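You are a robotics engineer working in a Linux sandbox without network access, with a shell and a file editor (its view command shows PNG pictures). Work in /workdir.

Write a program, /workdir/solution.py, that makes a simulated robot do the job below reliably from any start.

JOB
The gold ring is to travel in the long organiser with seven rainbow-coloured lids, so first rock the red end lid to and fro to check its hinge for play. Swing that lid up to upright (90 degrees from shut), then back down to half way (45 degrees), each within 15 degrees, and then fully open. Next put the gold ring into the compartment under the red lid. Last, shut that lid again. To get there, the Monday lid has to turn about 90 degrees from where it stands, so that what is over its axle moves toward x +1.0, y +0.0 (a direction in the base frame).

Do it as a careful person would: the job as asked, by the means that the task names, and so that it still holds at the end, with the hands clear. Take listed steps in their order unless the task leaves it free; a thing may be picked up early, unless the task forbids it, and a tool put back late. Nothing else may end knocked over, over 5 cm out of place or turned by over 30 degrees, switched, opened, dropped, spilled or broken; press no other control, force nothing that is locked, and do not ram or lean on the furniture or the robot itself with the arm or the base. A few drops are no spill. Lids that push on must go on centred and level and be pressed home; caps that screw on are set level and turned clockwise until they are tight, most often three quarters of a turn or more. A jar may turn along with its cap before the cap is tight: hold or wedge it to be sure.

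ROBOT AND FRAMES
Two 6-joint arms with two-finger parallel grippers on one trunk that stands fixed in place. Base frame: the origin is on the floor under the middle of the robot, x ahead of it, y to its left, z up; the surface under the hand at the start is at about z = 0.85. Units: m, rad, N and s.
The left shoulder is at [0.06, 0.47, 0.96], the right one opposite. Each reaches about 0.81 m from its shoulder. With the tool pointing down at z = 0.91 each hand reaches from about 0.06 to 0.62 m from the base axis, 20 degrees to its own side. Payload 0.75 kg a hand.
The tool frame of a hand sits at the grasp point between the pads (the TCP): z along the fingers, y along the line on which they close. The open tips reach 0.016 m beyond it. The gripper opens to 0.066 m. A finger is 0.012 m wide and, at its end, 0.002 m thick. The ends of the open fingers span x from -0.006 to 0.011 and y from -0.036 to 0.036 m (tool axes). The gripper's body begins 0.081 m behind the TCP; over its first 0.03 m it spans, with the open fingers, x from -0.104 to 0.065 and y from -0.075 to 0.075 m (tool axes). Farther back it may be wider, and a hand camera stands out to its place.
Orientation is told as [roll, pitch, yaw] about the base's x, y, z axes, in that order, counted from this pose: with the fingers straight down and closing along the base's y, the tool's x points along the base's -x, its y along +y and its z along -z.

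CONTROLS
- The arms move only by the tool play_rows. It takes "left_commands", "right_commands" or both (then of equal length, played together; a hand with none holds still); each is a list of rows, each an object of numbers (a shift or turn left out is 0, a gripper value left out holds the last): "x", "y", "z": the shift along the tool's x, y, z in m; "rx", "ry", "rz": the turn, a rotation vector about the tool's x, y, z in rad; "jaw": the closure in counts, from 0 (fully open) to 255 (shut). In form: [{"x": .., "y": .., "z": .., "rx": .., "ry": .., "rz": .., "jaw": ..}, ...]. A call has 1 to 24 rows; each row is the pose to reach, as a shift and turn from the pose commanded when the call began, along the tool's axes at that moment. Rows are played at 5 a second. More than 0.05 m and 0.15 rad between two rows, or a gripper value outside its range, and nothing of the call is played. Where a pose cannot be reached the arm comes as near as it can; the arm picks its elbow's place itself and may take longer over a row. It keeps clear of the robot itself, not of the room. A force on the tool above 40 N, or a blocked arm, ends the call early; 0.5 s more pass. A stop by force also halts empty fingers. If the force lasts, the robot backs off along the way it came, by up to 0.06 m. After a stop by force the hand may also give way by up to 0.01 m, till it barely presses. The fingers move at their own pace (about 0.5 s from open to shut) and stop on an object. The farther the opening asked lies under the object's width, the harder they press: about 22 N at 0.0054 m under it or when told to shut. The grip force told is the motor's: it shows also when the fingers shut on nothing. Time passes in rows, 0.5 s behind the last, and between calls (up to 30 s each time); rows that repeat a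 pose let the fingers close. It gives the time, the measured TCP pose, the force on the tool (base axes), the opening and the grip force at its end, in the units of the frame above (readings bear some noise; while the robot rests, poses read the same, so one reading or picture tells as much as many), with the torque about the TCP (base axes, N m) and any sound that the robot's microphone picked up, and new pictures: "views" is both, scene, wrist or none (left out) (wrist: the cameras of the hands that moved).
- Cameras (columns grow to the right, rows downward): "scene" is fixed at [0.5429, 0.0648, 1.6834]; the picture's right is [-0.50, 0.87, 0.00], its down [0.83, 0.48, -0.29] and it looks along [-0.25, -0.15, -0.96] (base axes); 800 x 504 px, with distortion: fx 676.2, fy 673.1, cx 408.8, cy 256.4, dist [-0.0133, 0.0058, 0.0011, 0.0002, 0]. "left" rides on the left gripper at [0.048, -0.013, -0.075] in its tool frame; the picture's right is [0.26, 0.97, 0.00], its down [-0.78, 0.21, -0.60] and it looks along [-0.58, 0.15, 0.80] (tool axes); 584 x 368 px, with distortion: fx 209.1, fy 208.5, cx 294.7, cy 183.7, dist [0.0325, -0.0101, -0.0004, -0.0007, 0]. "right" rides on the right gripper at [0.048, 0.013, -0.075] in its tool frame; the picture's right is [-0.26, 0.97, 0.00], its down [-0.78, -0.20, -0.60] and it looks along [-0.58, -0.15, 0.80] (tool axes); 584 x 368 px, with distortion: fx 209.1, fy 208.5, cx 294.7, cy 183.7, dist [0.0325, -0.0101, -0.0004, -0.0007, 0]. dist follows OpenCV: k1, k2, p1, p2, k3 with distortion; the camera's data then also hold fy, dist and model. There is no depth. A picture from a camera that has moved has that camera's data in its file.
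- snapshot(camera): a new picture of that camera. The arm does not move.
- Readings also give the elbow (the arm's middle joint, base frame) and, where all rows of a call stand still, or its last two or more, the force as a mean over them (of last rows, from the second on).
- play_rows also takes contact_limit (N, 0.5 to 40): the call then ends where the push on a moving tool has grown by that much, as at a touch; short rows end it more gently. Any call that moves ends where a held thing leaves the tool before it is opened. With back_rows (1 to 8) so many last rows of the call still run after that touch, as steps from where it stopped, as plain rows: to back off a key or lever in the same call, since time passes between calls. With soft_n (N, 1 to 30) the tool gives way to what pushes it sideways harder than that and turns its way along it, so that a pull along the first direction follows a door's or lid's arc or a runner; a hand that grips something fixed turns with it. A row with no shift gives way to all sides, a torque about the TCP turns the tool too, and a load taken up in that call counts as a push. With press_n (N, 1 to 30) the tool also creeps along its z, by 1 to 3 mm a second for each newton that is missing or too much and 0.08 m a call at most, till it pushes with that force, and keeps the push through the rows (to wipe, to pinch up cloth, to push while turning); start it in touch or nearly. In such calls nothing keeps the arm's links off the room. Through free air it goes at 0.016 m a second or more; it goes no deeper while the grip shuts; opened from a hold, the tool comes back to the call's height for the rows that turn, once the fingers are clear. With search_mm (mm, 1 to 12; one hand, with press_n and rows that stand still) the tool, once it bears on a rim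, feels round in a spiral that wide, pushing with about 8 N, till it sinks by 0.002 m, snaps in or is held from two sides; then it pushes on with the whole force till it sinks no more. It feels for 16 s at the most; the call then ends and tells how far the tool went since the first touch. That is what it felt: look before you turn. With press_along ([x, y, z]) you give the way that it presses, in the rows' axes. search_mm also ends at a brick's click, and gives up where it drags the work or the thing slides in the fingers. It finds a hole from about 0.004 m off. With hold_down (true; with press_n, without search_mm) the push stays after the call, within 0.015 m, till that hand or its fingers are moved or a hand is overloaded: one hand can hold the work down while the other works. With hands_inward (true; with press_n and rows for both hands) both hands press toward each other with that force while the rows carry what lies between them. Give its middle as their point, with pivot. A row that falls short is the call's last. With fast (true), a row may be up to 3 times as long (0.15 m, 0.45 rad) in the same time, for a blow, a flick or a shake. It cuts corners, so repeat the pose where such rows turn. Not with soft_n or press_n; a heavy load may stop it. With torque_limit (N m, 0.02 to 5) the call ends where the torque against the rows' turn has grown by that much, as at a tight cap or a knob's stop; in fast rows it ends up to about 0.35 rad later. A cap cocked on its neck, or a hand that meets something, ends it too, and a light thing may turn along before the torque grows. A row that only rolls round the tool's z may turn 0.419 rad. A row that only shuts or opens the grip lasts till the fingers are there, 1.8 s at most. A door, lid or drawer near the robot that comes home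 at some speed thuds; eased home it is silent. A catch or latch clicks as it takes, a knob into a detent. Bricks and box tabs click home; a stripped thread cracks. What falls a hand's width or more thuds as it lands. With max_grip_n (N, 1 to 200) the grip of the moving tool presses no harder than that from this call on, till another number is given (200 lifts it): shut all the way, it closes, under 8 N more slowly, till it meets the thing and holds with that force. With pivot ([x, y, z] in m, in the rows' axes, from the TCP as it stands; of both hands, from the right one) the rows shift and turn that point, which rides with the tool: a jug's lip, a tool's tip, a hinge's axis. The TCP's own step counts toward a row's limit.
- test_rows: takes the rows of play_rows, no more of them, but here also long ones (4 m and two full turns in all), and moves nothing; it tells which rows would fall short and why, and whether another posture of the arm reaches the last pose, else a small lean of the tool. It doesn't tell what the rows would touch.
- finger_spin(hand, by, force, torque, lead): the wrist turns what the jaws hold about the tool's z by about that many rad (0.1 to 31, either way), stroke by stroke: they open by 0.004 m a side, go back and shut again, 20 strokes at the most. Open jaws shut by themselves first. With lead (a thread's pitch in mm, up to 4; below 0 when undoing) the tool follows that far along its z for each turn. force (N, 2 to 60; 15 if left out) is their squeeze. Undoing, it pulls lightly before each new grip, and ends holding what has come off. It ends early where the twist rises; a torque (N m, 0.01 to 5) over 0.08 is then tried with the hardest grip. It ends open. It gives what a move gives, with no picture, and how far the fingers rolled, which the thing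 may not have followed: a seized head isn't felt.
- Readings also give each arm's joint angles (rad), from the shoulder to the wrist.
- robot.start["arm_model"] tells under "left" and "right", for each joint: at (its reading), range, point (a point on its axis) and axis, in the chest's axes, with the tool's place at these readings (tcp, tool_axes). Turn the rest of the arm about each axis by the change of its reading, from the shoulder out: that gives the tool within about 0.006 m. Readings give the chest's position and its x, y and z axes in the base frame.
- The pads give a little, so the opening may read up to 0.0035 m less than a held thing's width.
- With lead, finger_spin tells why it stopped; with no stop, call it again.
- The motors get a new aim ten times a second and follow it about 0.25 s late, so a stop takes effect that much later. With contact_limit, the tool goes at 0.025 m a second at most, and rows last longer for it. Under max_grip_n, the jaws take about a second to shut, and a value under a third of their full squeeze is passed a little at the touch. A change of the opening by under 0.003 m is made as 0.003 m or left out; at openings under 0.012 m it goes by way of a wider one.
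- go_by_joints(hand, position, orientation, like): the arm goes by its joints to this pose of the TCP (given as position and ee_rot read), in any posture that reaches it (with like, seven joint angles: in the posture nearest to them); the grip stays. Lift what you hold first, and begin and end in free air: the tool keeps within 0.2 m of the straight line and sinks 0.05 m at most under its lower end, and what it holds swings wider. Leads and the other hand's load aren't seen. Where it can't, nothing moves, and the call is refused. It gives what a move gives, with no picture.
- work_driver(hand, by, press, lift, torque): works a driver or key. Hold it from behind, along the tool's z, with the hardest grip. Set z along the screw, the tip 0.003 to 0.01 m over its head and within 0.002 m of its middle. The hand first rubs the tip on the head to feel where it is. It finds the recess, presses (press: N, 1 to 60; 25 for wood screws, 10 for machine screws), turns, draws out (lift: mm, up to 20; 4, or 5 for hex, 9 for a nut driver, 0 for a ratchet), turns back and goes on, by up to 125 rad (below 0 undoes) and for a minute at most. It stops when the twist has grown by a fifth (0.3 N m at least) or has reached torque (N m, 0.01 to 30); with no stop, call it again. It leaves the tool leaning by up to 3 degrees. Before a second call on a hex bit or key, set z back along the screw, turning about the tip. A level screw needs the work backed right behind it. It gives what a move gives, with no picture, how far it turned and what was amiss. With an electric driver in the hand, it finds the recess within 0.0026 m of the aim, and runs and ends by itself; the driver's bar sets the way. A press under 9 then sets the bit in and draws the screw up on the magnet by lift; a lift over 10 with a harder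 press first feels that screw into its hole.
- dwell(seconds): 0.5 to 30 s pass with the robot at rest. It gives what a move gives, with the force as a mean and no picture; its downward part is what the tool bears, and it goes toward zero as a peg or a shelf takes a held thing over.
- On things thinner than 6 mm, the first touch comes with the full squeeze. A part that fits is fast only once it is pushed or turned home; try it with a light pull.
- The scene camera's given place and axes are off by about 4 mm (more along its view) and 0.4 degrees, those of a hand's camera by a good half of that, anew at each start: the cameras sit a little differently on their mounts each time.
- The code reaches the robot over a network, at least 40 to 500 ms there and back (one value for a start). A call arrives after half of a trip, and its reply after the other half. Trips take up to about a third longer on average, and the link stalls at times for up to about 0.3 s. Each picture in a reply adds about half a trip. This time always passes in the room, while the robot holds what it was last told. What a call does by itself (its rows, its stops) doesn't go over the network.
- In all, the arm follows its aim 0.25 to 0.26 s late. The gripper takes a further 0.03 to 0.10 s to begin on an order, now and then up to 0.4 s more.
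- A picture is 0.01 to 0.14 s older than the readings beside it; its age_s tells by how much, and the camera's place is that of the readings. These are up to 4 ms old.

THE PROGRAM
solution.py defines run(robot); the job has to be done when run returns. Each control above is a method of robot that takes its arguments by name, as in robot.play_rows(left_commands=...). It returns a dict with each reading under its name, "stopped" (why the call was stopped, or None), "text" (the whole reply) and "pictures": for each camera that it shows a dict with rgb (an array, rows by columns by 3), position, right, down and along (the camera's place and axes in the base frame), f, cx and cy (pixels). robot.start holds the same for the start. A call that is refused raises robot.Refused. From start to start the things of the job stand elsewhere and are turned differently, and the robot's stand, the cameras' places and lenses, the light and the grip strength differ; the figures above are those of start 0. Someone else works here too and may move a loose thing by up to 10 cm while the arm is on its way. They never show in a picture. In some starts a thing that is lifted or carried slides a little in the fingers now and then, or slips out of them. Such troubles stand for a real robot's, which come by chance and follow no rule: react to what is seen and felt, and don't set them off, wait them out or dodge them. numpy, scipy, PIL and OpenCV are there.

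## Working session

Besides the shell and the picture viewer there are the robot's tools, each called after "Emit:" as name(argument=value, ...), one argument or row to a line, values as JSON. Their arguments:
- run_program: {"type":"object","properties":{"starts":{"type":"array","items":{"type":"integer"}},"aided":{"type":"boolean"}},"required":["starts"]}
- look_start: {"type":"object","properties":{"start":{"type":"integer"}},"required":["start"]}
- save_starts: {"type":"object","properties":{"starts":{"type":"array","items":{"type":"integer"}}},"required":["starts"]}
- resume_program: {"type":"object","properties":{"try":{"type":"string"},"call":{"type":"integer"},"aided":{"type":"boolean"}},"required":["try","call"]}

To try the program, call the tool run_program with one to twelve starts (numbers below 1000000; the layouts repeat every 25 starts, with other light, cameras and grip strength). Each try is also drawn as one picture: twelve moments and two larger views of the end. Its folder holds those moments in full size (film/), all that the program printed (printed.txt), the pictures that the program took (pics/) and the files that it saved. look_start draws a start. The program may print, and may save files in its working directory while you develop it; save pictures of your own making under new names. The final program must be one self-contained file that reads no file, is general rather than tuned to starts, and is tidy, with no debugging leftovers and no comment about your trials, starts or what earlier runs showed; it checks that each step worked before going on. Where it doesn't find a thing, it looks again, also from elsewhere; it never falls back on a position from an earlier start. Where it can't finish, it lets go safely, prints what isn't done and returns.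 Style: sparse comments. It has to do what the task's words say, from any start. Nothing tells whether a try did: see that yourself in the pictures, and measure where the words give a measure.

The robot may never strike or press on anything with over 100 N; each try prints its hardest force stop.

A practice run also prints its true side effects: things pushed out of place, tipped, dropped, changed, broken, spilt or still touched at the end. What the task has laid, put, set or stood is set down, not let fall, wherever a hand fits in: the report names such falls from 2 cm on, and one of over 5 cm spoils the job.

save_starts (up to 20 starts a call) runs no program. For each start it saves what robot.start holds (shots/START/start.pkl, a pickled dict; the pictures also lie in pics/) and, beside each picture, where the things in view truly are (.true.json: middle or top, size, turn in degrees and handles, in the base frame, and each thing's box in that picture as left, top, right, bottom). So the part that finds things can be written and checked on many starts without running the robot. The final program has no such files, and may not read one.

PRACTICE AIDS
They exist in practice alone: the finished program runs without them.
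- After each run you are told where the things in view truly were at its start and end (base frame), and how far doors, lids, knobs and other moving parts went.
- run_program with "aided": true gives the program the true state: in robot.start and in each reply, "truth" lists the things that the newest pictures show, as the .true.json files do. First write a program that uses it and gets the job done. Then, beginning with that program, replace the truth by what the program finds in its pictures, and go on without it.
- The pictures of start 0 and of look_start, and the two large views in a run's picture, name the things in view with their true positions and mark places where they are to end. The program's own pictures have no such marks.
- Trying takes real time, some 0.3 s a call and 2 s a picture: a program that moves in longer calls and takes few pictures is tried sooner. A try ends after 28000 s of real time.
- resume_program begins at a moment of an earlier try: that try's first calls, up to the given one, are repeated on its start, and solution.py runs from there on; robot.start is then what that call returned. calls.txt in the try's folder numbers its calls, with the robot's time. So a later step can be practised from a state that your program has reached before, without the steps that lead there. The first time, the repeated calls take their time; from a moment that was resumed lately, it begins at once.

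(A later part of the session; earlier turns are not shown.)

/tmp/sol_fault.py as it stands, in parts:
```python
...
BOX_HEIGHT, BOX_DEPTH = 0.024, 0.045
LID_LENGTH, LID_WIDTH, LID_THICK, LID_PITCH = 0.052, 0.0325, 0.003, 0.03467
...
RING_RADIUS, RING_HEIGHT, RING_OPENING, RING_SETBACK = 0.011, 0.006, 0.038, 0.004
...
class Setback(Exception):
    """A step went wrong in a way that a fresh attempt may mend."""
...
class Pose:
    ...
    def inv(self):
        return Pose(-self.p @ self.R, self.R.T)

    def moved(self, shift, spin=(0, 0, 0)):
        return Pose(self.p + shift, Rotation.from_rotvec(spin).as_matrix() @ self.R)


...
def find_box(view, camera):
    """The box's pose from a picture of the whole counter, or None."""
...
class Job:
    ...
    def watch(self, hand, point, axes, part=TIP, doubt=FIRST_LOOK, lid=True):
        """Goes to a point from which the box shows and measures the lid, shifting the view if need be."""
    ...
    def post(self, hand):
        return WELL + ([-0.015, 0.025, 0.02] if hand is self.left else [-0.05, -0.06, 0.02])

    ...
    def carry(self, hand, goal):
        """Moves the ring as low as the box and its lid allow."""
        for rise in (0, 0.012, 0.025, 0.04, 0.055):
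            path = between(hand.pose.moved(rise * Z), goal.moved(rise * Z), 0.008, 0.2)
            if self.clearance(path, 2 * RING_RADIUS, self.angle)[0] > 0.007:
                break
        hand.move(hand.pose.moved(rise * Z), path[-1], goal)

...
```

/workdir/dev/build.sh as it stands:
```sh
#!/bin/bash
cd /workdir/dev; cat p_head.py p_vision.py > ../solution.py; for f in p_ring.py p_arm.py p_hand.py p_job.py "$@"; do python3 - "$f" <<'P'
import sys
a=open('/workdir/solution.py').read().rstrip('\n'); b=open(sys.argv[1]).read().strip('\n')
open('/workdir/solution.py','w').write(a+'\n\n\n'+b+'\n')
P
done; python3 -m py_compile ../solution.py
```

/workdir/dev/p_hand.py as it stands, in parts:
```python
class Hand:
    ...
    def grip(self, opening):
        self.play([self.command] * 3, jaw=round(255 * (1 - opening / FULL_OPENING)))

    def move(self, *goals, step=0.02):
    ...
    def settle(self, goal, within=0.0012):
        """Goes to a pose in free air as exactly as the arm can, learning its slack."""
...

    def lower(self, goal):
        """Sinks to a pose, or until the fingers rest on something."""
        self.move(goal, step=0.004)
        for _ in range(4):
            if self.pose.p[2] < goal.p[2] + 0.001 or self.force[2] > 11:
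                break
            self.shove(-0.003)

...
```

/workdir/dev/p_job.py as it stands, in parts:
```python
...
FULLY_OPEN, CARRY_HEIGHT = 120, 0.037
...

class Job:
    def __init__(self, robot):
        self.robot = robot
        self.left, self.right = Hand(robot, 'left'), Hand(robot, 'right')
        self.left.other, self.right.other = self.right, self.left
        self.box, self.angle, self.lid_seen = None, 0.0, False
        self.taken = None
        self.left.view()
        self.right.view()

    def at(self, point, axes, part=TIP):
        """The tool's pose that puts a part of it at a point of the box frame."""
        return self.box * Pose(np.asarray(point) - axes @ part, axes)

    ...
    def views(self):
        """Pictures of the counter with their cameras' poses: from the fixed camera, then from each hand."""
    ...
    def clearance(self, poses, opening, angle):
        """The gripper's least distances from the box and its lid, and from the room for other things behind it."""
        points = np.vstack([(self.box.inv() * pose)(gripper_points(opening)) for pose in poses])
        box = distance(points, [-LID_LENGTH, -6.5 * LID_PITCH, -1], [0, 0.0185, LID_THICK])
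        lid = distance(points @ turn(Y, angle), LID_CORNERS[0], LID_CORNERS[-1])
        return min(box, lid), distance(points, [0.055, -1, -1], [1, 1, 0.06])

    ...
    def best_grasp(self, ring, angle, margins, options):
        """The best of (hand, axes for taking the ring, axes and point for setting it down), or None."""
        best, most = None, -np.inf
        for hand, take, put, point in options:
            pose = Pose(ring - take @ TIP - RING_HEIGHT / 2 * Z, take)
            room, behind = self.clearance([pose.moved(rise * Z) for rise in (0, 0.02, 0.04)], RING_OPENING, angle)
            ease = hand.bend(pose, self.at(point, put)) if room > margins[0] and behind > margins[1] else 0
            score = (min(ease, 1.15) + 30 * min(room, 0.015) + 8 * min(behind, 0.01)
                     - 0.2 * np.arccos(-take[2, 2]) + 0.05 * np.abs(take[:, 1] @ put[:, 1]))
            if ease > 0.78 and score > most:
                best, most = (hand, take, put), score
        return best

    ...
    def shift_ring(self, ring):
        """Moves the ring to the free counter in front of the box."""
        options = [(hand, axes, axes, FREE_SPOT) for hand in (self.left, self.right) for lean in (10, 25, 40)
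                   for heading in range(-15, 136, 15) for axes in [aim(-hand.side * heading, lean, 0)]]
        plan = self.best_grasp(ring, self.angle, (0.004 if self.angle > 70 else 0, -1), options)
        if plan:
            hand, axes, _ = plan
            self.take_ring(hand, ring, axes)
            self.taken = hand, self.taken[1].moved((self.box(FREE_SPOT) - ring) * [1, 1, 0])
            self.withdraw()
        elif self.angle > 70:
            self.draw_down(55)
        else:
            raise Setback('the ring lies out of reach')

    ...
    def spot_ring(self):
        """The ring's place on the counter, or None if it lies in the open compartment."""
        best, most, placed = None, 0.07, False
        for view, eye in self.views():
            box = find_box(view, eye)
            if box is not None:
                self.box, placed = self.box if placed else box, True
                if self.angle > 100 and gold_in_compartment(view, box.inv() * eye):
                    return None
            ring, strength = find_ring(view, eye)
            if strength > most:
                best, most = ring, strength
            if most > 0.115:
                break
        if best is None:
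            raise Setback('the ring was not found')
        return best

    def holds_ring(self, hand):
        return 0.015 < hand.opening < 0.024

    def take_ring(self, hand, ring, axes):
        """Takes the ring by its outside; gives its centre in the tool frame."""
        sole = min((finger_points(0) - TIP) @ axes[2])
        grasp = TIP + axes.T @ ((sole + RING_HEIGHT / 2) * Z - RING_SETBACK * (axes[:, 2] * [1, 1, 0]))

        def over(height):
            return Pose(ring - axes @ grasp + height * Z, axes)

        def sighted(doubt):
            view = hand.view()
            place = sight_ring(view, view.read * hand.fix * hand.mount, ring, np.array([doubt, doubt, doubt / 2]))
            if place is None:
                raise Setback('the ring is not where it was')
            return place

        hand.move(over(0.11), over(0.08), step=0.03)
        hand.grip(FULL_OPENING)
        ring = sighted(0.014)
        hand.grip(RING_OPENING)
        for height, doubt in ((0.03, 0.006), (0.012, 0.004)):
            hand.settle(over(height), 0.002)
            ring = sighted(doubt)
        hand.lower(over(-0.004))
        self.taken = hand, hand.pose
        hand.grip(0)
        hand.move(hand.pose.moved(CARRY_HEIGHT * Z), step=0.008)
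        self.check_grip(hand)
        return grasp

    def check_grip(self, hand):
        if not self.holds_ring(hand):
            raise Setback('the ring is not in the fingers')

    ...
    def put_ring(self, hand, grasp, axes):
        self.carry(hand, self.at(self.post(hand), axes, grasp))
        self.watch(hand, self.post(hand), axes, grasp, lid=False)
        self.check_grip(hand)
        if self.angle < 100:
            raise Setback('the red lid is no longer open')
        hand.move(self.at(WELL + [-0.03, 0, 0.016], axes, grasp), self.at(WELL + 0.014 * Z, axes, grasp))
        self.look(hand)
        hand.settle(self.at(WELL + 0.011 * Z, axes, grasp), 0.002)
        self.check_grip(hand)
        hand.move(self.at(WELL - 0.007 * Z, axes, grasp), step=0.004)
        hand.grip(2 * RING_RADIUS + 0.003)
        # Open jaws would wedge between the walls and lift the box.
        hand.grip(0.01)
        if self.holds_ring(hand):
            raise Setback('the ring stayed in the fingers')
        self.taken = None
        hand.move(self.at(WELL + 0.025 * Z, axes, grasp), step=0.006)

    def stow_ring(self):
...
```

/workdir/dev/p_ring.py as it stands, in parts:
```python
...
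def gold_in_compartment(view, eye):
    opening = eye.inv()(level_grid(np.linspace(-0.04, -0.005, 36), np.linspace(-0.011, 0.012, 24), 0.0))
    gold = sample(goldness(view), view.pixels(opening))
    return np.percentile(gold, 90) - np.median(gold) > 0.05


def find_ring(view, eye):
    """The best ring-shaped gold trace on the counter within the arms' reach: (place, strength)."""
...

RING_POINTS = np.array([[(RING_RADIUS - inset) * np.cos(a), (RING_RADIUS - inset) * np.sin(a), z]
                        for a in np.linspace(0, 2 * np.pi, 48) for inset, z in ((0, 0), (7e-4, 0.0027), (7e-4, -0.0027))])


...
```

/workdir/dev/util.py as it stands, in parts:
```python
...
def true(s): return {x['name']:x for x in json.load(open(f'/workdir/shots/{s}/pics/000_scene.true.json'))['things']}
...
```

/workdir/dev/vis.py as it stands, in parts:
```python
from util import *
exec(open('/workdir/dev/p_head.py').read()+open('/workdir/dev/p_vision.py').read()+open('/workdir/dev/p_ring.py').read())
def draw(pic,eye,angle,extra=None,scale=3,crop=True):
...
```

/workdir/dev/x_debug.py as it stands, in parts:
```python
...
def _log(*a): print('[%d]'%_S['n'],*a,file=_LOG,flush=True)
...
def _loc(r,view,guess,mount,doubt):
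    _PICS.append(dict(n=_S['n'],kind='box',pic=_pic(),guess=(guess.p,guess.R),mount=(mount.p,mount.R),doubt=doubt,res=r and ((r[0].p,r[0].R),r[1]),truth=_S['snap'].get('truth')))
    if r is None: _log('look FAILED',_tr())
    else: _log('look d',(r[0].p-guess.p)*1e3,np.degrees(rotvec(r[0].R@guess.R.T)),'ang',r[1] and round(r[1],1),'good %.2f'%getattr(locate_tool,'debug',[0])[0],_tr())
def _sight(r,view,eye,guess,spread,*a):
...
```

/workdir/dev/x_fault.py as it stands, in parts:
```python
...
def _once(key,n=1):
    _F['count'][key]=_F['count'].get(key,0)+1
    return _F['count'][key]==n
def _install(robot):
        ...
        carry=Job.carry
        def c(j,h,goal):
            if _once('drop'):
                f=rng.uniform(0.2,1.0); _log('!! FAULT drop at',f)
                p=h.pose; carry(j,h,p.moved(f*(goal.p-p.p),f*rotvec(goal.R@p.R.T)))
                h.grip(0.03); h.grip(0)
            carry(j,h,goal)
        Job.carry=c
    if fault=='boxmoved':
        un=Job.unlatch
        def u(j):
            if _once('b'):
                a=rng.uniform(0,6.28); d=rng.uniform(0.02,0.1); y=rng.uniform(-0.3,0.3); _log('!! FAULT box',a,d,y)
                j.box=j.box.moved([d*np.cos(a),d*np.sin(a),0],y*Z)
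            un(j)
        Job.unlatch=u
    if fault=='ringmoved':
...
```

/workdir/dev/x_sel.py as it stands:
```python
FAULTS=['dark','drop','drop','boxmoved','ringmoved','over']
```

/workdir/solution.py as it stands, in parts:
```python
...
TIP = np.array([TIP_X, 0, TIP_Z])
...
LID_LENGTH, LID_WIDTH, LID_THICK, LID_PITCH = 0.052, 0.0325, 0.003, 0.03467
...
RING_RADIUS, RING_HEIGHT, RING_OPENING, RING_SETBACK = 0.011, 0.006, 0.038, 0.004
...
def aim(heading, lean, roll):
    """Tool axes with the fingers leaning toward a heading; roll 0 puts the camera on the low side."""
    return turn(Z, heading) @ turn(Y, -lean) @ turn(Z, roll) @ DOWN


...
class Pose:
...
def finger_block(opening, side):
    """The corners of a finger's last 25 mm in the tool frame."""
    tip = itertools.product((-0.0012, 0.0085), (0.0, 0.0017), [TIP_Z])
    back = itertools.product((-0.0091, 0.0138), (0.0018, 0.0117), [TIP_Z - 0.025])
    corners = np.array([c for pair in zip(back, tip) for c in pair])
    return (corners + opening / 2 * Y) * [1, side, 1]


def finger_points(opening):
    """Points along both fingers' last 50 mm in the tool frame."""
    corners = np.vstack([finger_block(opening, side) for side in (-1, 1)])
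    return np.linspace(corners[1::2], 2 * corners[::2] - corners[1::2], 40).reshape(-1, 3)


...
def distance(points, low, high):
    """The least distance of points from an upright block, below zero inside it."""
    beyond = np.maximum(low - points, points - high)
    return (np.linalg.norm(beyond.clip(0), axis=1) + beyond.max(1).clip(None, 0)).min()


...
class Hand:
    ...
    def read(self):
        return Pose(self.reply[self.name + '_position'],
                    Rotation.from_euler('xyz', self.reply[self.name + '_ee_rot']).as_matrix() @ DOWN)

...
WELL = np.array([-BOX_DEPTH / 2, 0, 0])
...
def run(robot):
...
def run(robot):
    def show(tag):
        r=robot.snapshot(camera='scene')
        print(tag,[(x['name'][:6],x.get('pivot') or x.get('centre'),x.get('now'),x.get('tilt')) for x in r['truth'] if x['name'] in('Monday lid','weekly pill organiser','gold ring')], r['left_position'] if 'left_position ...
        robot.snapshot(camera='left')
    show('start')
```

View /workdir/pics/v.png

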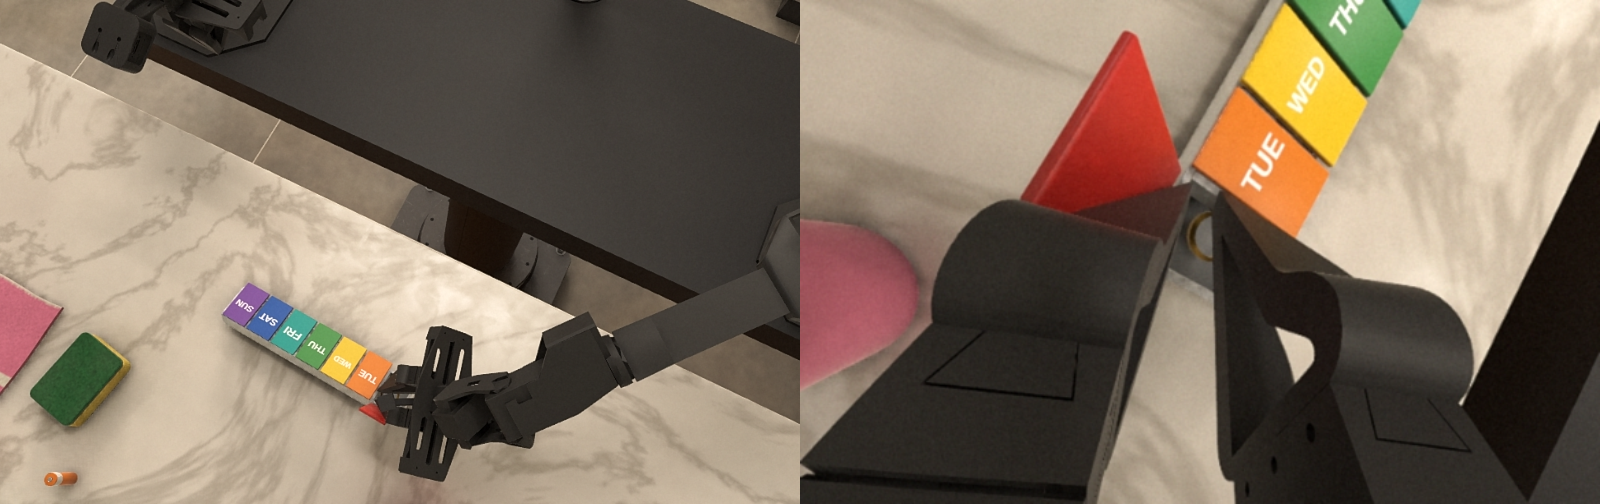

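View /workdir/runs/026_start216/film.png

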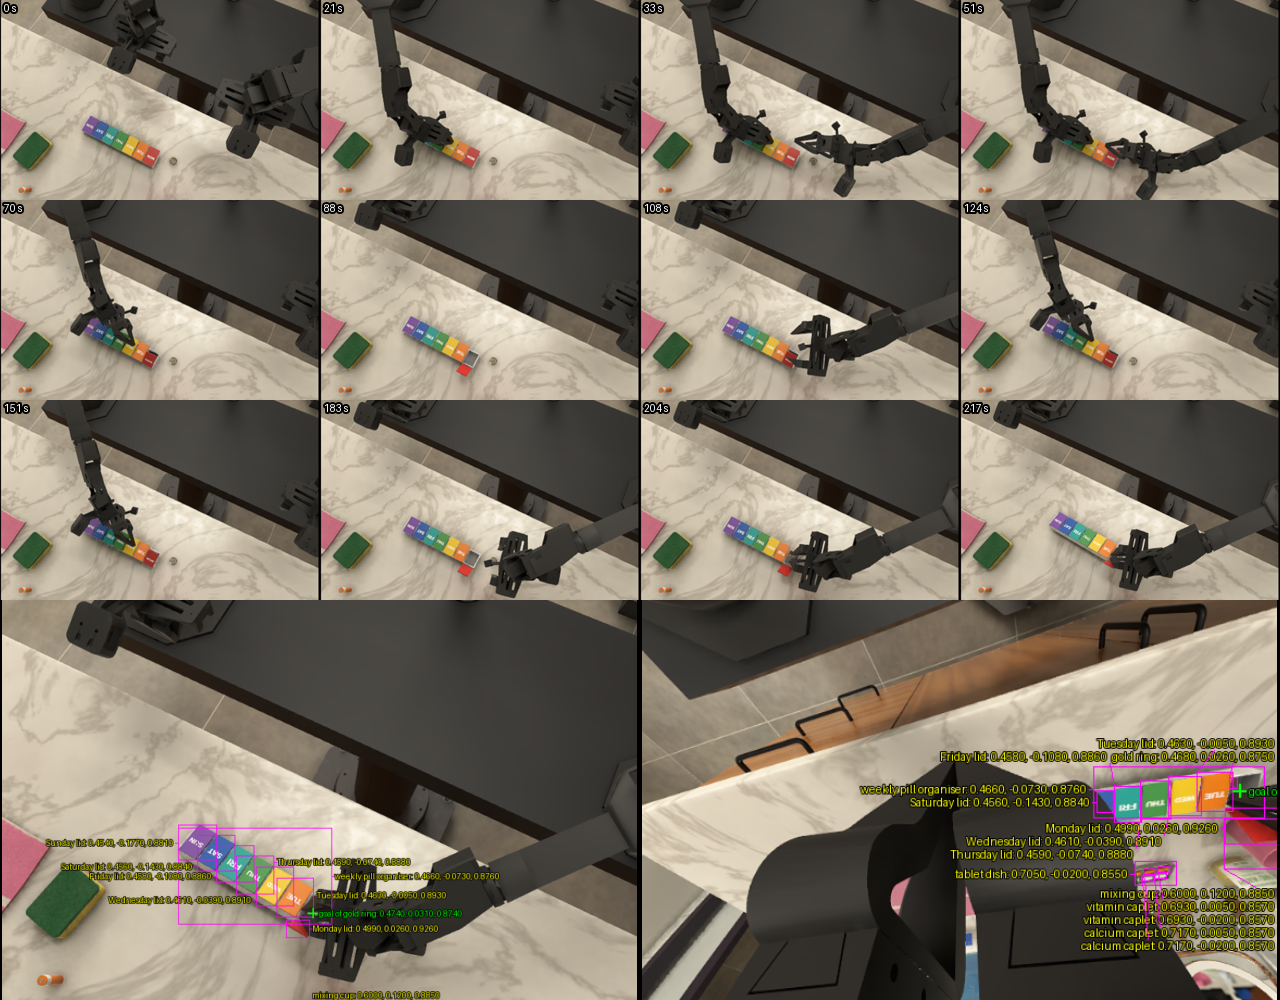

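Emit:
resume_program(
  try="025_start216",
  call=113,
  aided=true,
)

```text
start 216: the program ran to its end; ended at 212 s after 2 calls; force stops 0; side effects: gold ring is still touched; pill box is still touched; picture: runs/027_start216/film.png
truly, at the start (base frame, m): Monday lid middle [0.477, 0.014, 0.876], turned to -0.0 degrees (shut 0.0, open 120.0); gold ring middle [0.458, 0.077, 0.853], turned -62.0 degrees; Monday compartment top [0.48, 0.014, 0.853], turned -90.0 degrees; Thursday lid middle [0.477, -0.09, 0.876], turned to -0.0 degrees (shut 0.0, open 120.0); Friday lid middle [0.477, -0.125, 0.876], turned to -0.0 degrees (shut 0.0, open 120.0); Wednesday lid middle [0.477, -0.056, 0.876], turned to -0.0 degrees (shut 0.0, open 120.0); Saturday lid middle [0.477, -0.159, 0.876], turned to -0.0 degrees (shut 0.0, open 120.0); Tuesday lid middle [0.477, -0.021, 0.876], turned to -0.0 degrees (shut 0.0, open 120.0); weekly pill organiser middle [0.48, -0.09, 0.862], turned -90.0 degrees; Sunday lid middle [0.477, -0.194, 0.876], turned to -0.0 degrees (shut 0.0, open 120.0); travel bottle cap middle [0.61, 0.23, 0.968], turned -80.0 degrees; travel bottle middle [0.61, 0.23, 0.911], turned -80.0 degrees; mixing cup middle [0.6, 0.12, 0.885], turned -90.0 degrees; hand wash bottle pump middle [0.715, 0.13, 1.009], slid to -0.0 (shut 0.0, open 0.012); measuring jug middle [0.63, 0.38, 0.922], turned 110.0 degrees; lavender oil bottle cap middle [0.73, 0.23, 0.963], turned -90.0 degrees
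truly, at the end (base frame, m): Monday lid middle [0.519, 0.017, 0.897], turned to 120.0 degrees (shut 0.0, open 120.0); gold ring middle [0.483, 0.015, 0.87], turned -62.0 degrees; Monday compartment top [0.481, 0.018, 0.853], turned -90.0 degrees; Tuesday lid middle [0.478, -0.017, 0.876], turned to -0.0 degrees (shut 0.0, open 120.0); Wednesday lid middle [0.478, -0.052, 0.876], turned to -0.0 degrees (shut 0.0, open 120.0); Thursday lid middle [0.478, -0.086, 0.876], turned to -0.0 degrees (shut 0.0, open 120.0); weekly pill organiser middle [0.481, -0.086, 0.862], turned -90.0 degrees; Friday lid middle [0.478, -0.121, 0.876], turned to -0.0 degrees (shut 0.0, open 120.0); mixing cup middle [0.6, 0.12, 0.885], turned -90.0 degrees; Saturday lid middle [0.477, -0.155, 0.876], turned to -0.0 degrees (shut 0.0, open 120.0); vitamin caplet middle [0.693, 0.005, 0.857], turned -90.0 degrees; Sunday lid middle [0.477, -0.19, 0.876], turned to -0.0 degrees (shut 0.0, open 120.0); vitamin caplet middle [0.693, -0.02, 0.857], turned -90.0 degrees; tablet dish middle [0.705, -0.02, 0.855], turned -90.0 degrees; calcium caplet middle [0.717, 0.005, 0.857], turned -90.0 degrees; calcium caplet middle [0.717, -0.02, 0.857], turned -90.0 degrees
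truly, parts that move: Monday lid turns from 0 (shut) to 120 (open) degrees: -0 at the start, -0 to 120 on the way, 120 at the end; Thursday lid turns from 0 (shut) to 120 (open) degrees: -0 at the start, -0 to -0 on the way, -0 at the end; Friday lid turns from 0 (shut) to 120 (open) degrees: -0 at the start, -0 to -0 on the way, -0 at the end; Wednesday lid turns from 0 (shut) to 120 (open) degrees: -0 at the start, -0 to -0 on the way, -0 at the end; Saturday lid turns from 0 (shut) to 120 (open) degrees: -0 at the start, -0 to -0 on the way, -0 at the end; Tuesday lid turns from 0 (shut) to 120 (open) degrees: -0 at the start, -0 to -0 on the way, -0 at the end; Sunday lid turns from 0 (shut) to 120 (open) degrees: -0 at the start, -0 to -0 on the way, -0 at the end; hand wash bottle pump slides from 0 (shut) to 12 (open) mm: -0 at the start, -0 to -0 on the way, -0 at the end
start [('Monday', [0.505, 0.017, 0.875], 120.0, None), ('gold r', [0.483, 0.015, 0.87], None, 19), ('weekly', [0.481, -0.086, 0.862], None, 0)]
```

Emit:
resume_program(
  try="025_start216",
  call=115,
  aided=true,
)

```text
start 216: the program ran to its end; ended at 215 s after 2 calls; force stops 0; side effects: pill box is still touched; picture: runs/028_start216/film.png
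truly, at the start (base frame, m): Monday lid middle [0.477, 0.014, 0.876], turned to -0.0 degrees (shut 0.0, open 120.0); gold ring middle [0.458, 0.077, 0.853], turned -62.0 degrees; Monday compartment top [0.48, 0.014, 0.853], turned -90.0 degrees; Thursday lid middle [0.477, -0.09, 0.876], turned to -0.0 degrees (shut 0.0, open 120.0); Friday lid middle [0.477, -0.125, 0.876], turned to -0.0 degrees (shut 0.0, open 120.0); Wednesday lid middle [0.477, -0.056, 0.876], turned to -0.0 degrees (shut 0.0, open 120.0); Saturday lid middle [0.477, -0.159, 0.876], turned to -0.0 degrees (shut 0.0, open 120.0); Tuesday lid middle [0.477, -0.021, 0.876], turned to -0.0 degrees (shut 0.0, open 120.0); weekly pill organiser middle [0.48, -0.09, 0.862], turned -90.0 degrees; Sunday lid middle [0.477, -0.194, 0.876], turned to -0.0 degrees (shut 0.0, open 120.0); travel bottle cap middle [0.61, 0.23, 0.968], turned -80.0 degrees; travel bottle middle [0.61, 0.23, 0.911], turned -80.0 degrees; mixing cup middle [0.6, 0.12, 0.885], turned -90.0 degrees; hand wash bottle pump middle [0.715, 0.13, 1.009], slid to -0.0 (shut 0.0, open 0.012); measuring jug middle [0.63, 0.38, 0.922], turned 110.0 degrees; lavender oil bottle cap middle [0.73, 0.23, 0.963], turned -90.0 degrees
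truly, at the end (base frame, m): Monday lid middle [0.513, 0.024, 0.897], turned to 120.0 degrees (shut 0.0, open 120.0); gold ring middle [0.483, 0.02, 0.856], turned -75.0 degrees; Monday compartment top [0.475, 0.026, 0.853], turned -93.0 degrees; Tuesday lid middle [0.47, -0.008, 0.876], turned to -0.0 degrees (shut 0.0, open 120.0); Wednesday lid middle [0.469, -0.043, 0.876], turned to -0.0 degrees (shut 0.0, open 120.0); Thursday lid middle [0.467, -0.078, 0.876], turned to -0.0 degrees (shut 0.0, open 120.0); weekly pill organiser middle [0.47, -0.078, 0.862], turned -93.0 degrees; Friday lid middle [0.465, -0.112, 0.876], turned to -0.0 degrees (shut 0.0, open 120.0); mixing cup middle [0.6, 0.12, 0.885], turned -90.0 degrees; Saturday lid middle [0.464, -0.147, 0.876], turned to -0.0 degrees (shut 0.0, open 120.0); Sunday lid middle [0.462, -0.181, 0.876], turned to -0.0 degrees (shut 0.0, open 120.0); vitamin caplet middle [0.693, 0.005, 0.857], turned -90.0 degrees; vitamin caplet middle [0.693, -0.02, 0.857], turned -90.0 degrees; tablet dish middle [0.705, -0.02, 0.855], turned -90.0 degrees; calcium caplet middle [0.717, 0.005, 0.857], turned -90.0 degrees; calcium caplet middle [0.717, -0.02, 0.857], turned -90.0 degrees
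truly, parts that move: Monday lid turns from 0 (shut) to 120 (open) degrees: -0 at the start, -0 to 120 on the way, 120 at the end; Thursday lid turns from 0 (shut) to 120 (open) degrees: -0 at the start, -0 to -0 on the way, -0 at the end; Friday lid turns from 0 (shut) to 120 (open) degrees: -0 at the start, -0 to -0 on the way, -0 at the end; Wednesday lid turns from 0 (shut) to 120 (open) degrees: -0 at the start, -0 to -0 on the way, -0 at the end; Saturday lid turns from 0 (shut) to 120 (open) degrees: -0 at the start, -0 to -0 on the way, -0 at the end; Tuesday lid turns from 0 (shut) to 120 (open) degrees: -0 at the start, -0 to -0 on the way, -0 at the end; Sunday lid turns from 0 (shut) to 120 (open) degrees: -0 at the start, -0 to -0 on the way, -0 at the end; hand wash bottle pump slides from 0 (shut) to 12 (open) mm: -0 at the start, -0 to -0 on the way, -0 at the end
start [('Monday', [0.498, 0.025, 0.874], 120.0, None), ('gold r', [0.482, 0.02, 0.856], None, 0), ('weekly', [0.471, -0.078, 0.862], None, 0)]
```

```bash
cd /workdir; python3 - <<'E'
import json,glob
f=sorted(glob.glob('shots/0/**/*scene*.true.json',recursive=True))[0]
t=json.load(open(f)); t=t if isinstance(t,list) else t.get('things',t)
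for x in t:
    if any(k in x['name'] for k in ('Monday','organiser','gold','Tuesday')): print(x)
E
cat > dev/g1.py <<'E'
exec(open('/workdir/solution.py').read().split('def run(robot)')[0])
def walls(points):
    big=1
    return [distance(points,[-1,0.0163,-1],[1,0.0185,0]), distance(points,[-LID_LENGTH,-1,-1],[0,-0.0163,0]),distance(points,[-LID_LENGTH,-1,0],[0,-0.0184,0.003]),
            distance(points,[-0.045,-1,-1],[-0.043,0.0185,0]), distance(points,[-0.002,-1,-1],[0,0.0185,0])]
def faces(opening):
    out=[]
    for side in (-1,1):
        c=finger_block(opening,side); tip,back=c[1::2],c[::2]
        sec=np.linspace(tip,2*back-tip,60)
        for a,b in ((0,1),(2,3),(0,2),(1,3)): out.append(np.linspace(sec[:,a],sec[:,b],9).reshape(-1,3))
    return np.vstack(out)
for side in (1,-1):
  for lean in (15,25,35,40):
    for less in (20,0):
        if lean<=less: less=10
        head=min(85,100-0.7*lean)
        put=aim(-side*head,lean,180 if side>0 else 0); take=aim(-side*head,lean-less,180 if side>0 else 0)
        sole=min((finger_points(0)-TIP)@take[2]); grasp=TIP+take.T@((sole+RING_HEIGHT/2)*Z-RING_SETBACK*(take[:,2]*[1,1,0]))
        s=''
        for h in (-0.007,-0.004,-0.002,0):
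            pose=Pose(WELL+h*Z-put@grasp,put)
            s+=' | h%.0f '%(h*1e3)+' '.join('%4.1f'%(1e3*w) for w in walls(pose(faces(0.025))))
        print(side,lean,less,s)
E
python3 dev/g1.py
```

```text
{'name': 'Monday lid', 'centre': [0.477, -0.036, 0.876], 'handles': [[0.453, -0.036, 0.876]], 'moves': 'turns', 'axis': [0.0, 1.0, 0.0], 'pivot': [0.503, -0.036, 0.874], 'now': -0.0, 'shut_open': [0.0, 120.0], 'box': [336, 345, 381, 396]}
{'name': 'gold ring', 'centre': [0.465, 0.117, 0.853], 'size': [0.022, 0.021, 0.006], 'yaw': 36.0, 'tilt': 0, 'foot_top_z': [0.85, 0.856], 'box': [467, 420, 486, 439]}
{'name': 'Monday compartment', 'top': [0.48, -0.036, 0.853], 'size': [0.028, 0.036], 'yaw': -90.0}
{'name': 'Tuesday lid', 'centre': [0.477, -0.071, 0.876], 'handles': [[0.453, -0.071, 0.876]], 'moves': 'turns', 'axis': [0.0, 1.0, 0.0], 'pivot': [0.503, -0.071, 0.874], 'now': -0.0, 'shut_open': [0.0, 120.0], 'box': [311, 331, 356, 381]}
{'name': 'weekly pill organiser', 'centre': [0.48, -0.14, 0.862], 'size': [0.245, 0.045, 0.024], 'yaw': -90.0, 'tilt': 0, 'foot_top_z': [0.85, 0.874], 'box': [190, 266, 381, 399]}
1 15 10  | h-7  3.2  9.7 11.9  0.6  2.3 | h-4  4.9  9.7 11.9  1.9  3.4 | h-2  6.0  9.7 11.8  2.8  4.1 | h0  7.1  9.7 11.8  3.7  4.9
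1 15 0  | h-7  3.8  9.4 11.7  0.9  2.6 | h-4  5.5  9.4 11.6  2.2  3.6 | h-2  6.6  9.4 11.6  3.1  4.4 | h0  7.8  9.4 11.5  4.0  5.1
1 25 20  | h-7  0.4  8.9 12.1 -0.6  2.2 | h-4  2.2  8.9 11.6  0.6  3.3 | h-2  3.6  8.9 11.3  1.7  4.0 | h0  5.0  8.9 11.0  2.7  4.8
1 25 0  | h-7  1.4  8.5 11.4 -0.2  2.7 | h-4  3.5  8.5 10.9  1.4  3.7 | h-2  4.9  8.5 10.6  2.5  4.5 | h0  6.3  8.5 10.6  3.5  5.2
1 35 20  | h-7 -1.1  7.4 10.7 -1.0  3.5 | h-4 -0.4  7.4  9.9 -0.5  4.4 | h-2  1.0  7.4  9.5  0.4  5.0 | h0  2.7  7.6  9.5  1.7  5.6
1 35 0  | h-7 -1.0  6.7  9.7 -1.0  3.7 | h-4  0.7  6.7  8.9  0.0  4.6 | h-2  2.3  6.7  8.8  1.2  5.1 | h0  4.0  7.2  8.8  2.6  5.8
1 40 20  | h-7 -1.1  6.8  9.9 -1.0  4.0 | h-4 -1.0  6.8  9.0 -0.8  4.7 | h-2  0.2  6.8  8.9 -0.2  5.2 | h0  1.7  7.1  8.9  1.2  5.8
1 40 0  | h-7 -1.1  6.0  8.9 -1.0  4.0 | h-4 -0.3  6.0  8.1 -0.6  4.7 | h-2  1.2  6.1  8.1  0.6  5.2 | h0  2.9  6.8  8.1  2.1  5.9
-1 15 10  | h-7  8.9  4.7  5.1  0.8  2.3 | h-4  9.1  6.2  6.6  2.1  3.4 | h-2  9.3  7.1  7.5  2.9  4.1 | h0  9.4  8.1  8.5  3.8  4.9
-1 15 0  | h-7  8.7  5.3  5.7  1.2  2.6 | h-4  8.9  6.7  7.1  2.4  3.6 | h-2  9.1  7.7  8.1  3.3  4.4 | h0  9.3  8.6  9.1  4.1  5.1
-1 25 20  | h-7  8.8  1.7  1.4 -0.3  2.3 | h-4  8.8  3.6  3.3  1.0  3.4 | h-2  8.8  4.8  4.6  2.0  4.1 | h0  8.8  6.1  5.8  3.0  4.8
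-1 25 0  | h-7  8.4  2.9  2.6  0.4  2.7 | h-4  8.4  4.8  4.5  1.7  3.8 | h-2  8.4  6.0  5.8  2.7  4.5 | h0  8.4  7.3  7.0  3.7  5.2
-1 35 20  | h-7  7.3 -1.0 -1.4 -0.9  3.5 | h-4  7.3  0.7 -0.0 -0.2  4.4 | h-2  7.3  2.1  1.2  0.9  5.0 | h0  7.5  3.7  2.8  2.2  5.6
-1 35 0  | h-7  6.6 -0.0 -0.7 -1.0  3.7 | h-4  6.6  1.9  0.9  0.5  4.5 | h-2  6.7  3.4  2.5  1.7  5.1 | h0  7.1  4.9  4.0  3.0  5.7
-1 40 20  | h-7  6.7 -2.0 -1.4 -0.9  3.9 | h-4  6.7 -0.4 -1.3 -0.5  4.7 | h-2  6.7  1.1  0.1  0.5  5.2 | h0  7.1  2.7  1.4  1.8  5.8
-1 40 0  | h-7  5.9 -1.2 -1.3 -0.9  3.9 | h-4  5.9  0.6 -0.4 -0.1  4.7 | h-2  6.0  2.2  1.0  1.2  5.2 | h0  6.7  3.9  2.6  2.6  5.9
```

```bash
cd /workdir; python3 - <<'E'
def rep(f,a,b):
    s=open(f).read(); assert s.count(a)==1,(f,a,s.count(a)); open(f,'w').write(s.replace(a,b))
R='dev/p_ring.py'; J='dev/p_job.py'; H='dev/p_hand.py'
rep(R,"""RING_POINTS = np.array([[(RING_RADIUS - inset) * np.cos(a), (RING_RADIUS - inset) * np.sin(a), z]
                        for a in np.linspace(0, 2 * np.pi, 48) for inset, z in ((0, 0), (7e-4, 0.0027), (7e-4, -0.0027))])
""","""RING_POINTS = np.array([[(RING_RADIUS - inset) * np.cos(angle), (RING_RADIUS - inset) * np.sin(angle), z]
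                        for angle in np.linspace(0, 2 * np.pi, 48)
                        for inset, z in ((0, 0), (0.0007, 0.0027), (0.0007, -0.0027))])
""")
rep(H,'''    def lower(self, goal):
        """Sinks to a pose, or until the fingers rest on something."""
        self.move(goal, step=0.004)
        for _ in range(4):
            if self.pose.p[2] < goal.p[2] + 0.001''','''    def lower(self, *goals):
        """Sinks to the last pose, or until the fingers rest on something."""
        self.move(*goals, step=0.004)
        for _ in range(4):
            if self.pose.p[2] < goals[-1].p[2] + 0.001''')
rep(J,'''

class Job:
''','''

def raised(pose, height):
    """A pose over a grasp on the counter, drawn back along the fingers to pass the lids' tabs."""
    return pose.moved(height * Z - 1.5 * np.clip(height - 0.004, 0, 0.016) * pose.R[:, 2] * [1, 1, 0])


class Job:
''')
rep(J,"""        box = distance(points, [-LID_LENGTH, -6.5 * LID_PITCH, -1], [0, 0.0185, LID_THICK])
""","""        box = min(distance(points, [-depth, -6.5 * LID_PITCH, bottom], [0, 0.0185, LID_THICK])
                  for depth, bottom in ((BOX_DEPTH, -1), (LID_LENGTH, 0)))
""")
rep(J,"""self.clearance([pose.moved(rise * Z) for rise in (0, 0.02, 0.04)], RING_OPENING, angle)""",
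"""self.clearance([raised(pose, rise) for rise in (0.004, 0.02, 0.04)], RING_OPENING, angle)""")
rep(J,"(0.004 if self.angle > 70 else 0, -1)","(0.004 if self.angle > 70 else -0.002, -1)")
rep(J,"""        best, most, placed = None, 0.07, False
        for view, eye in self.views():
            box = find_box(view, eye)
            if box is not None:
                self.box, placed = self.box if placed else box, True
                if self.angle > 100 and gold_in_compartment(view, box.inv() * eye):
                    return None
            ring, strength = find_ring(view, eye)
            if strength > most:
                best, most = ring, strength
            if most > 0.115:
                break
        if best is None:
""","""        best, most, inside = None, 0.07, False
        for number, (view, eye) in enumerate(self.views()):
            box = find_box(view, eye)
            if box is not None:
                self.box = self.box if number else box
                eye = self.box * box.inv() * eye
                inside |= self.angle > 100 and gold_in_compartment(view, self.box.inv() * eye)
            # A hand's camera is less sure of the compartment, so it searches the counter as well.
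            if inside and not number:
                break
            ring, strength = find_ring(view, eye)
            if strength > most and np.linalg.norm((ring - self.box(WELL))[:2]) > 0.018:
                best, most = ring, strength
            if most > 0.115:
                return best
        if inside:
            return None
        if best is None:
""")
rep(J,"""            return Pose(ring - axes @ grasp + height * Z, axes)
""","""            return raised(Pose(ring - axes @ grasp, axes), height)
""")
rep(J,"""        hand.lower(over(-0.004))
        self.taken = hand, hand.pose
        hand.grip(0)
        hand.move(hand.pose.moved(CARRY_HEIGHT * Z), step=0.008)
""","""        hand.lower(over(0.004), over(-0.004))
        clear = raised(hand.pose, 0.02)
        self.taken = hand, clear.moved(-0.02 * Z)
        hand.grip(0)
        hand.move(clear, clear.moved((CARRY_HEIGHT - 0.02) * Z), step=0.008)
""")
rep(J,"""        hand.settle(self.at(WELL + 0.011 * Z, axes, grasp), 0.002)
        self.check_grip(hand)
        hand.move(self.at(WELL - 0.007 * Z, axes, grasp), step=0.004)
        hand.grip(2 * RING_RADIUS + 0.003)
        # Open jaws would wedge between the walls and lift the box.
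        hand.grip(0.01)
        if self.holds_ring(hand):
            raise Setback('the ring stayed in the fingers')
        self.taken = None
        hand.move(self.at(WELL + 0.025 * Z, axes, grasp), step=0.006)
""","""        # The fingers stop just short of the rim, where they would wedge and lift the box.
        slant = axes[:, 2] * [1, 1, 0]
        spot = WELL + 0.0015 * X + 0.003 * slant
        for height, within in ((0.011, 0.002), (0.004, 0.004)):
            hand.settle(self.at(spot + height * Z, axes, grasp), within)
        self.check_grip(hand)
        hand.move(self.at(spot + (0.01 * np.linalg.norm(slant) - 0.008) * Z, axes, grasp), step=0.004)
        hand.grip(2 * RING_RADIUS + 0.0035)
        if self.holds_ring(hand):
            raise Setback('the ring stayed in the fingers')
        self.taken = None
        hand.move(hand.pose.moved(-0.03 * hand.pose.R[:, 2]), step=0.006)
""")
E
sed -i "s/,'good %.2f'%getattr(locate_tool,'debug',\[0\])\[0\]//" dev/x_debug.py
echo "FAULTS=['drop']" > dev/x_sel.py
dev/build.sh x_debug.py x_sel.py x_fault.py; awk 'length>120' dev/p_{head,vision,ring,arm,hand,job}.py; cat dev/ik7.py; cat dev/put.py
```

```text
from ik6 import *
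for s in (6,17,24):
    j,ring=setup(s); j.box=j.box.moved([.009,.009,0]); print(s,j.box.p)
    for y in np.arange(0.26,-0.25,-0.04):
        row=[]
        for x in np.arange(-0.26,0.13,0.035):
            if -0.062<x<0.011 and -0.236<y<0.03: row.append('#####'); continue
            ring=j.box([x,y,-0.021])
            if ring[0]<0.27: continue
            a=j.plan_stowing(ring,0.005)
            if a: row.append(a[0].name[0].upper()+'    '); continue
            options = [(hand, axes, axes, FREE_SPOT) for hand in (j.left, j.right) for lean in (10, 20, 30)
                   for heading in range(-15, 136, 15) for axes in [aim(-hand.side * heading, lean, 0)]]
            p=j.best_grasp(ring,119,(0.004,-1),options); t='s'
            if not p: p=j.best_grasp(ring,55,(0,-1),options); t='d'
            if not p: row.append('--   '); continue
            pose=Pose(ring-p[1]@TIP-.003*Z,p[1])
            row.append(t+p[0].name[0]+'%3.0f'%min(99,j.clearance([pose],RING_OPENING,0)[1]*1e3))
        print('%5.2f'%y,' '.join(row))
import sys,re,glob,numpy as np
np.set_printoptions(precision=1,suppress=True)
for d in sorted(glob.glob(f'/workdir/runs/{sys.argv[1]}_*'),key=lambda d:int(d.split('start')[1])):
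    on=False; out=[]
    for l in open(d+'/log.txt'):
        if '== put_ring' in l: on=True; out.append(l.split()[-1][2])
        if not on: continue
        m=re.search(r'T (-?[\d.]+) \[(.*?)\] \((.*?), .*?\) \(\[(.*?)\], (\d+)',l)
        if m:
            p=np.array(eval(m[2])); r=np.array(eval(m[4])); a=np.radians(float(m[3])+90); R=np.array([[np.cos(a),-np.sin(a),0],[np.sin(a),np.cos(a),0],[0,0,1]])
            out.append(str(((r-p)@R+[.0225,0,0])*1e3)+'t'+m[5])
        m=re.search(r'move err (\[.*?\]) F \[(.*?)\]',l)
        if m and len(out)>=3: out.append('e'+m[1].replace('  ',' ')+'F'+m[2].split()[2])
        if 'shove' in l: out.append('s')
        if 'grip' in l: out.append('G')
        if 'find_ring' in l: on=False
    print(d.split('start')[1],*out[:1],*out[2:])
```

```bash
cd /workdir; python3 - <<'E'
s=open('dev/x_fault.py').read()
s=s.replace("    if fault=='boxmoved':","""    if fault=='drop2':
        pr=Job.put_ring
        def p(j,h,grasp,axes):
            if _once('drop'):
                j.carry(h,j.at(j.post(h),axes,grasp)); j.watch(h,j.post(h),axes,grasp,lid=False)
                f=rng.uniform(0,1.6); _log('!! FAULT drop2 at',f)
                a,b,c=j.post(h),WELL+[-0.03,0,0.016],WELL+0.014*Z
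                h.move(*[j.at(q,axes,grasp) for q in ([a+f*(b-a)] if f<1 else [b,b+(f-1)*(c-b)])])
                h.grip(0.03); h.grip(0)
                h.move(*[j.at(q,axes,grasp) for q in ([b,c] if f<1 else [c])]); j.check_grip(h)
            pr(j,h,grasp,axes)
        Job.put_ring=p
    if fault=='boxmoved':""")
open('dev/x_fault.py','w').write(s)
E
echo "FAULTS=['drop2']" > dev/x_sel.py
dev/build.sh x_debug.py x_sel.py x_fault.py
```

```text
(no output)
```

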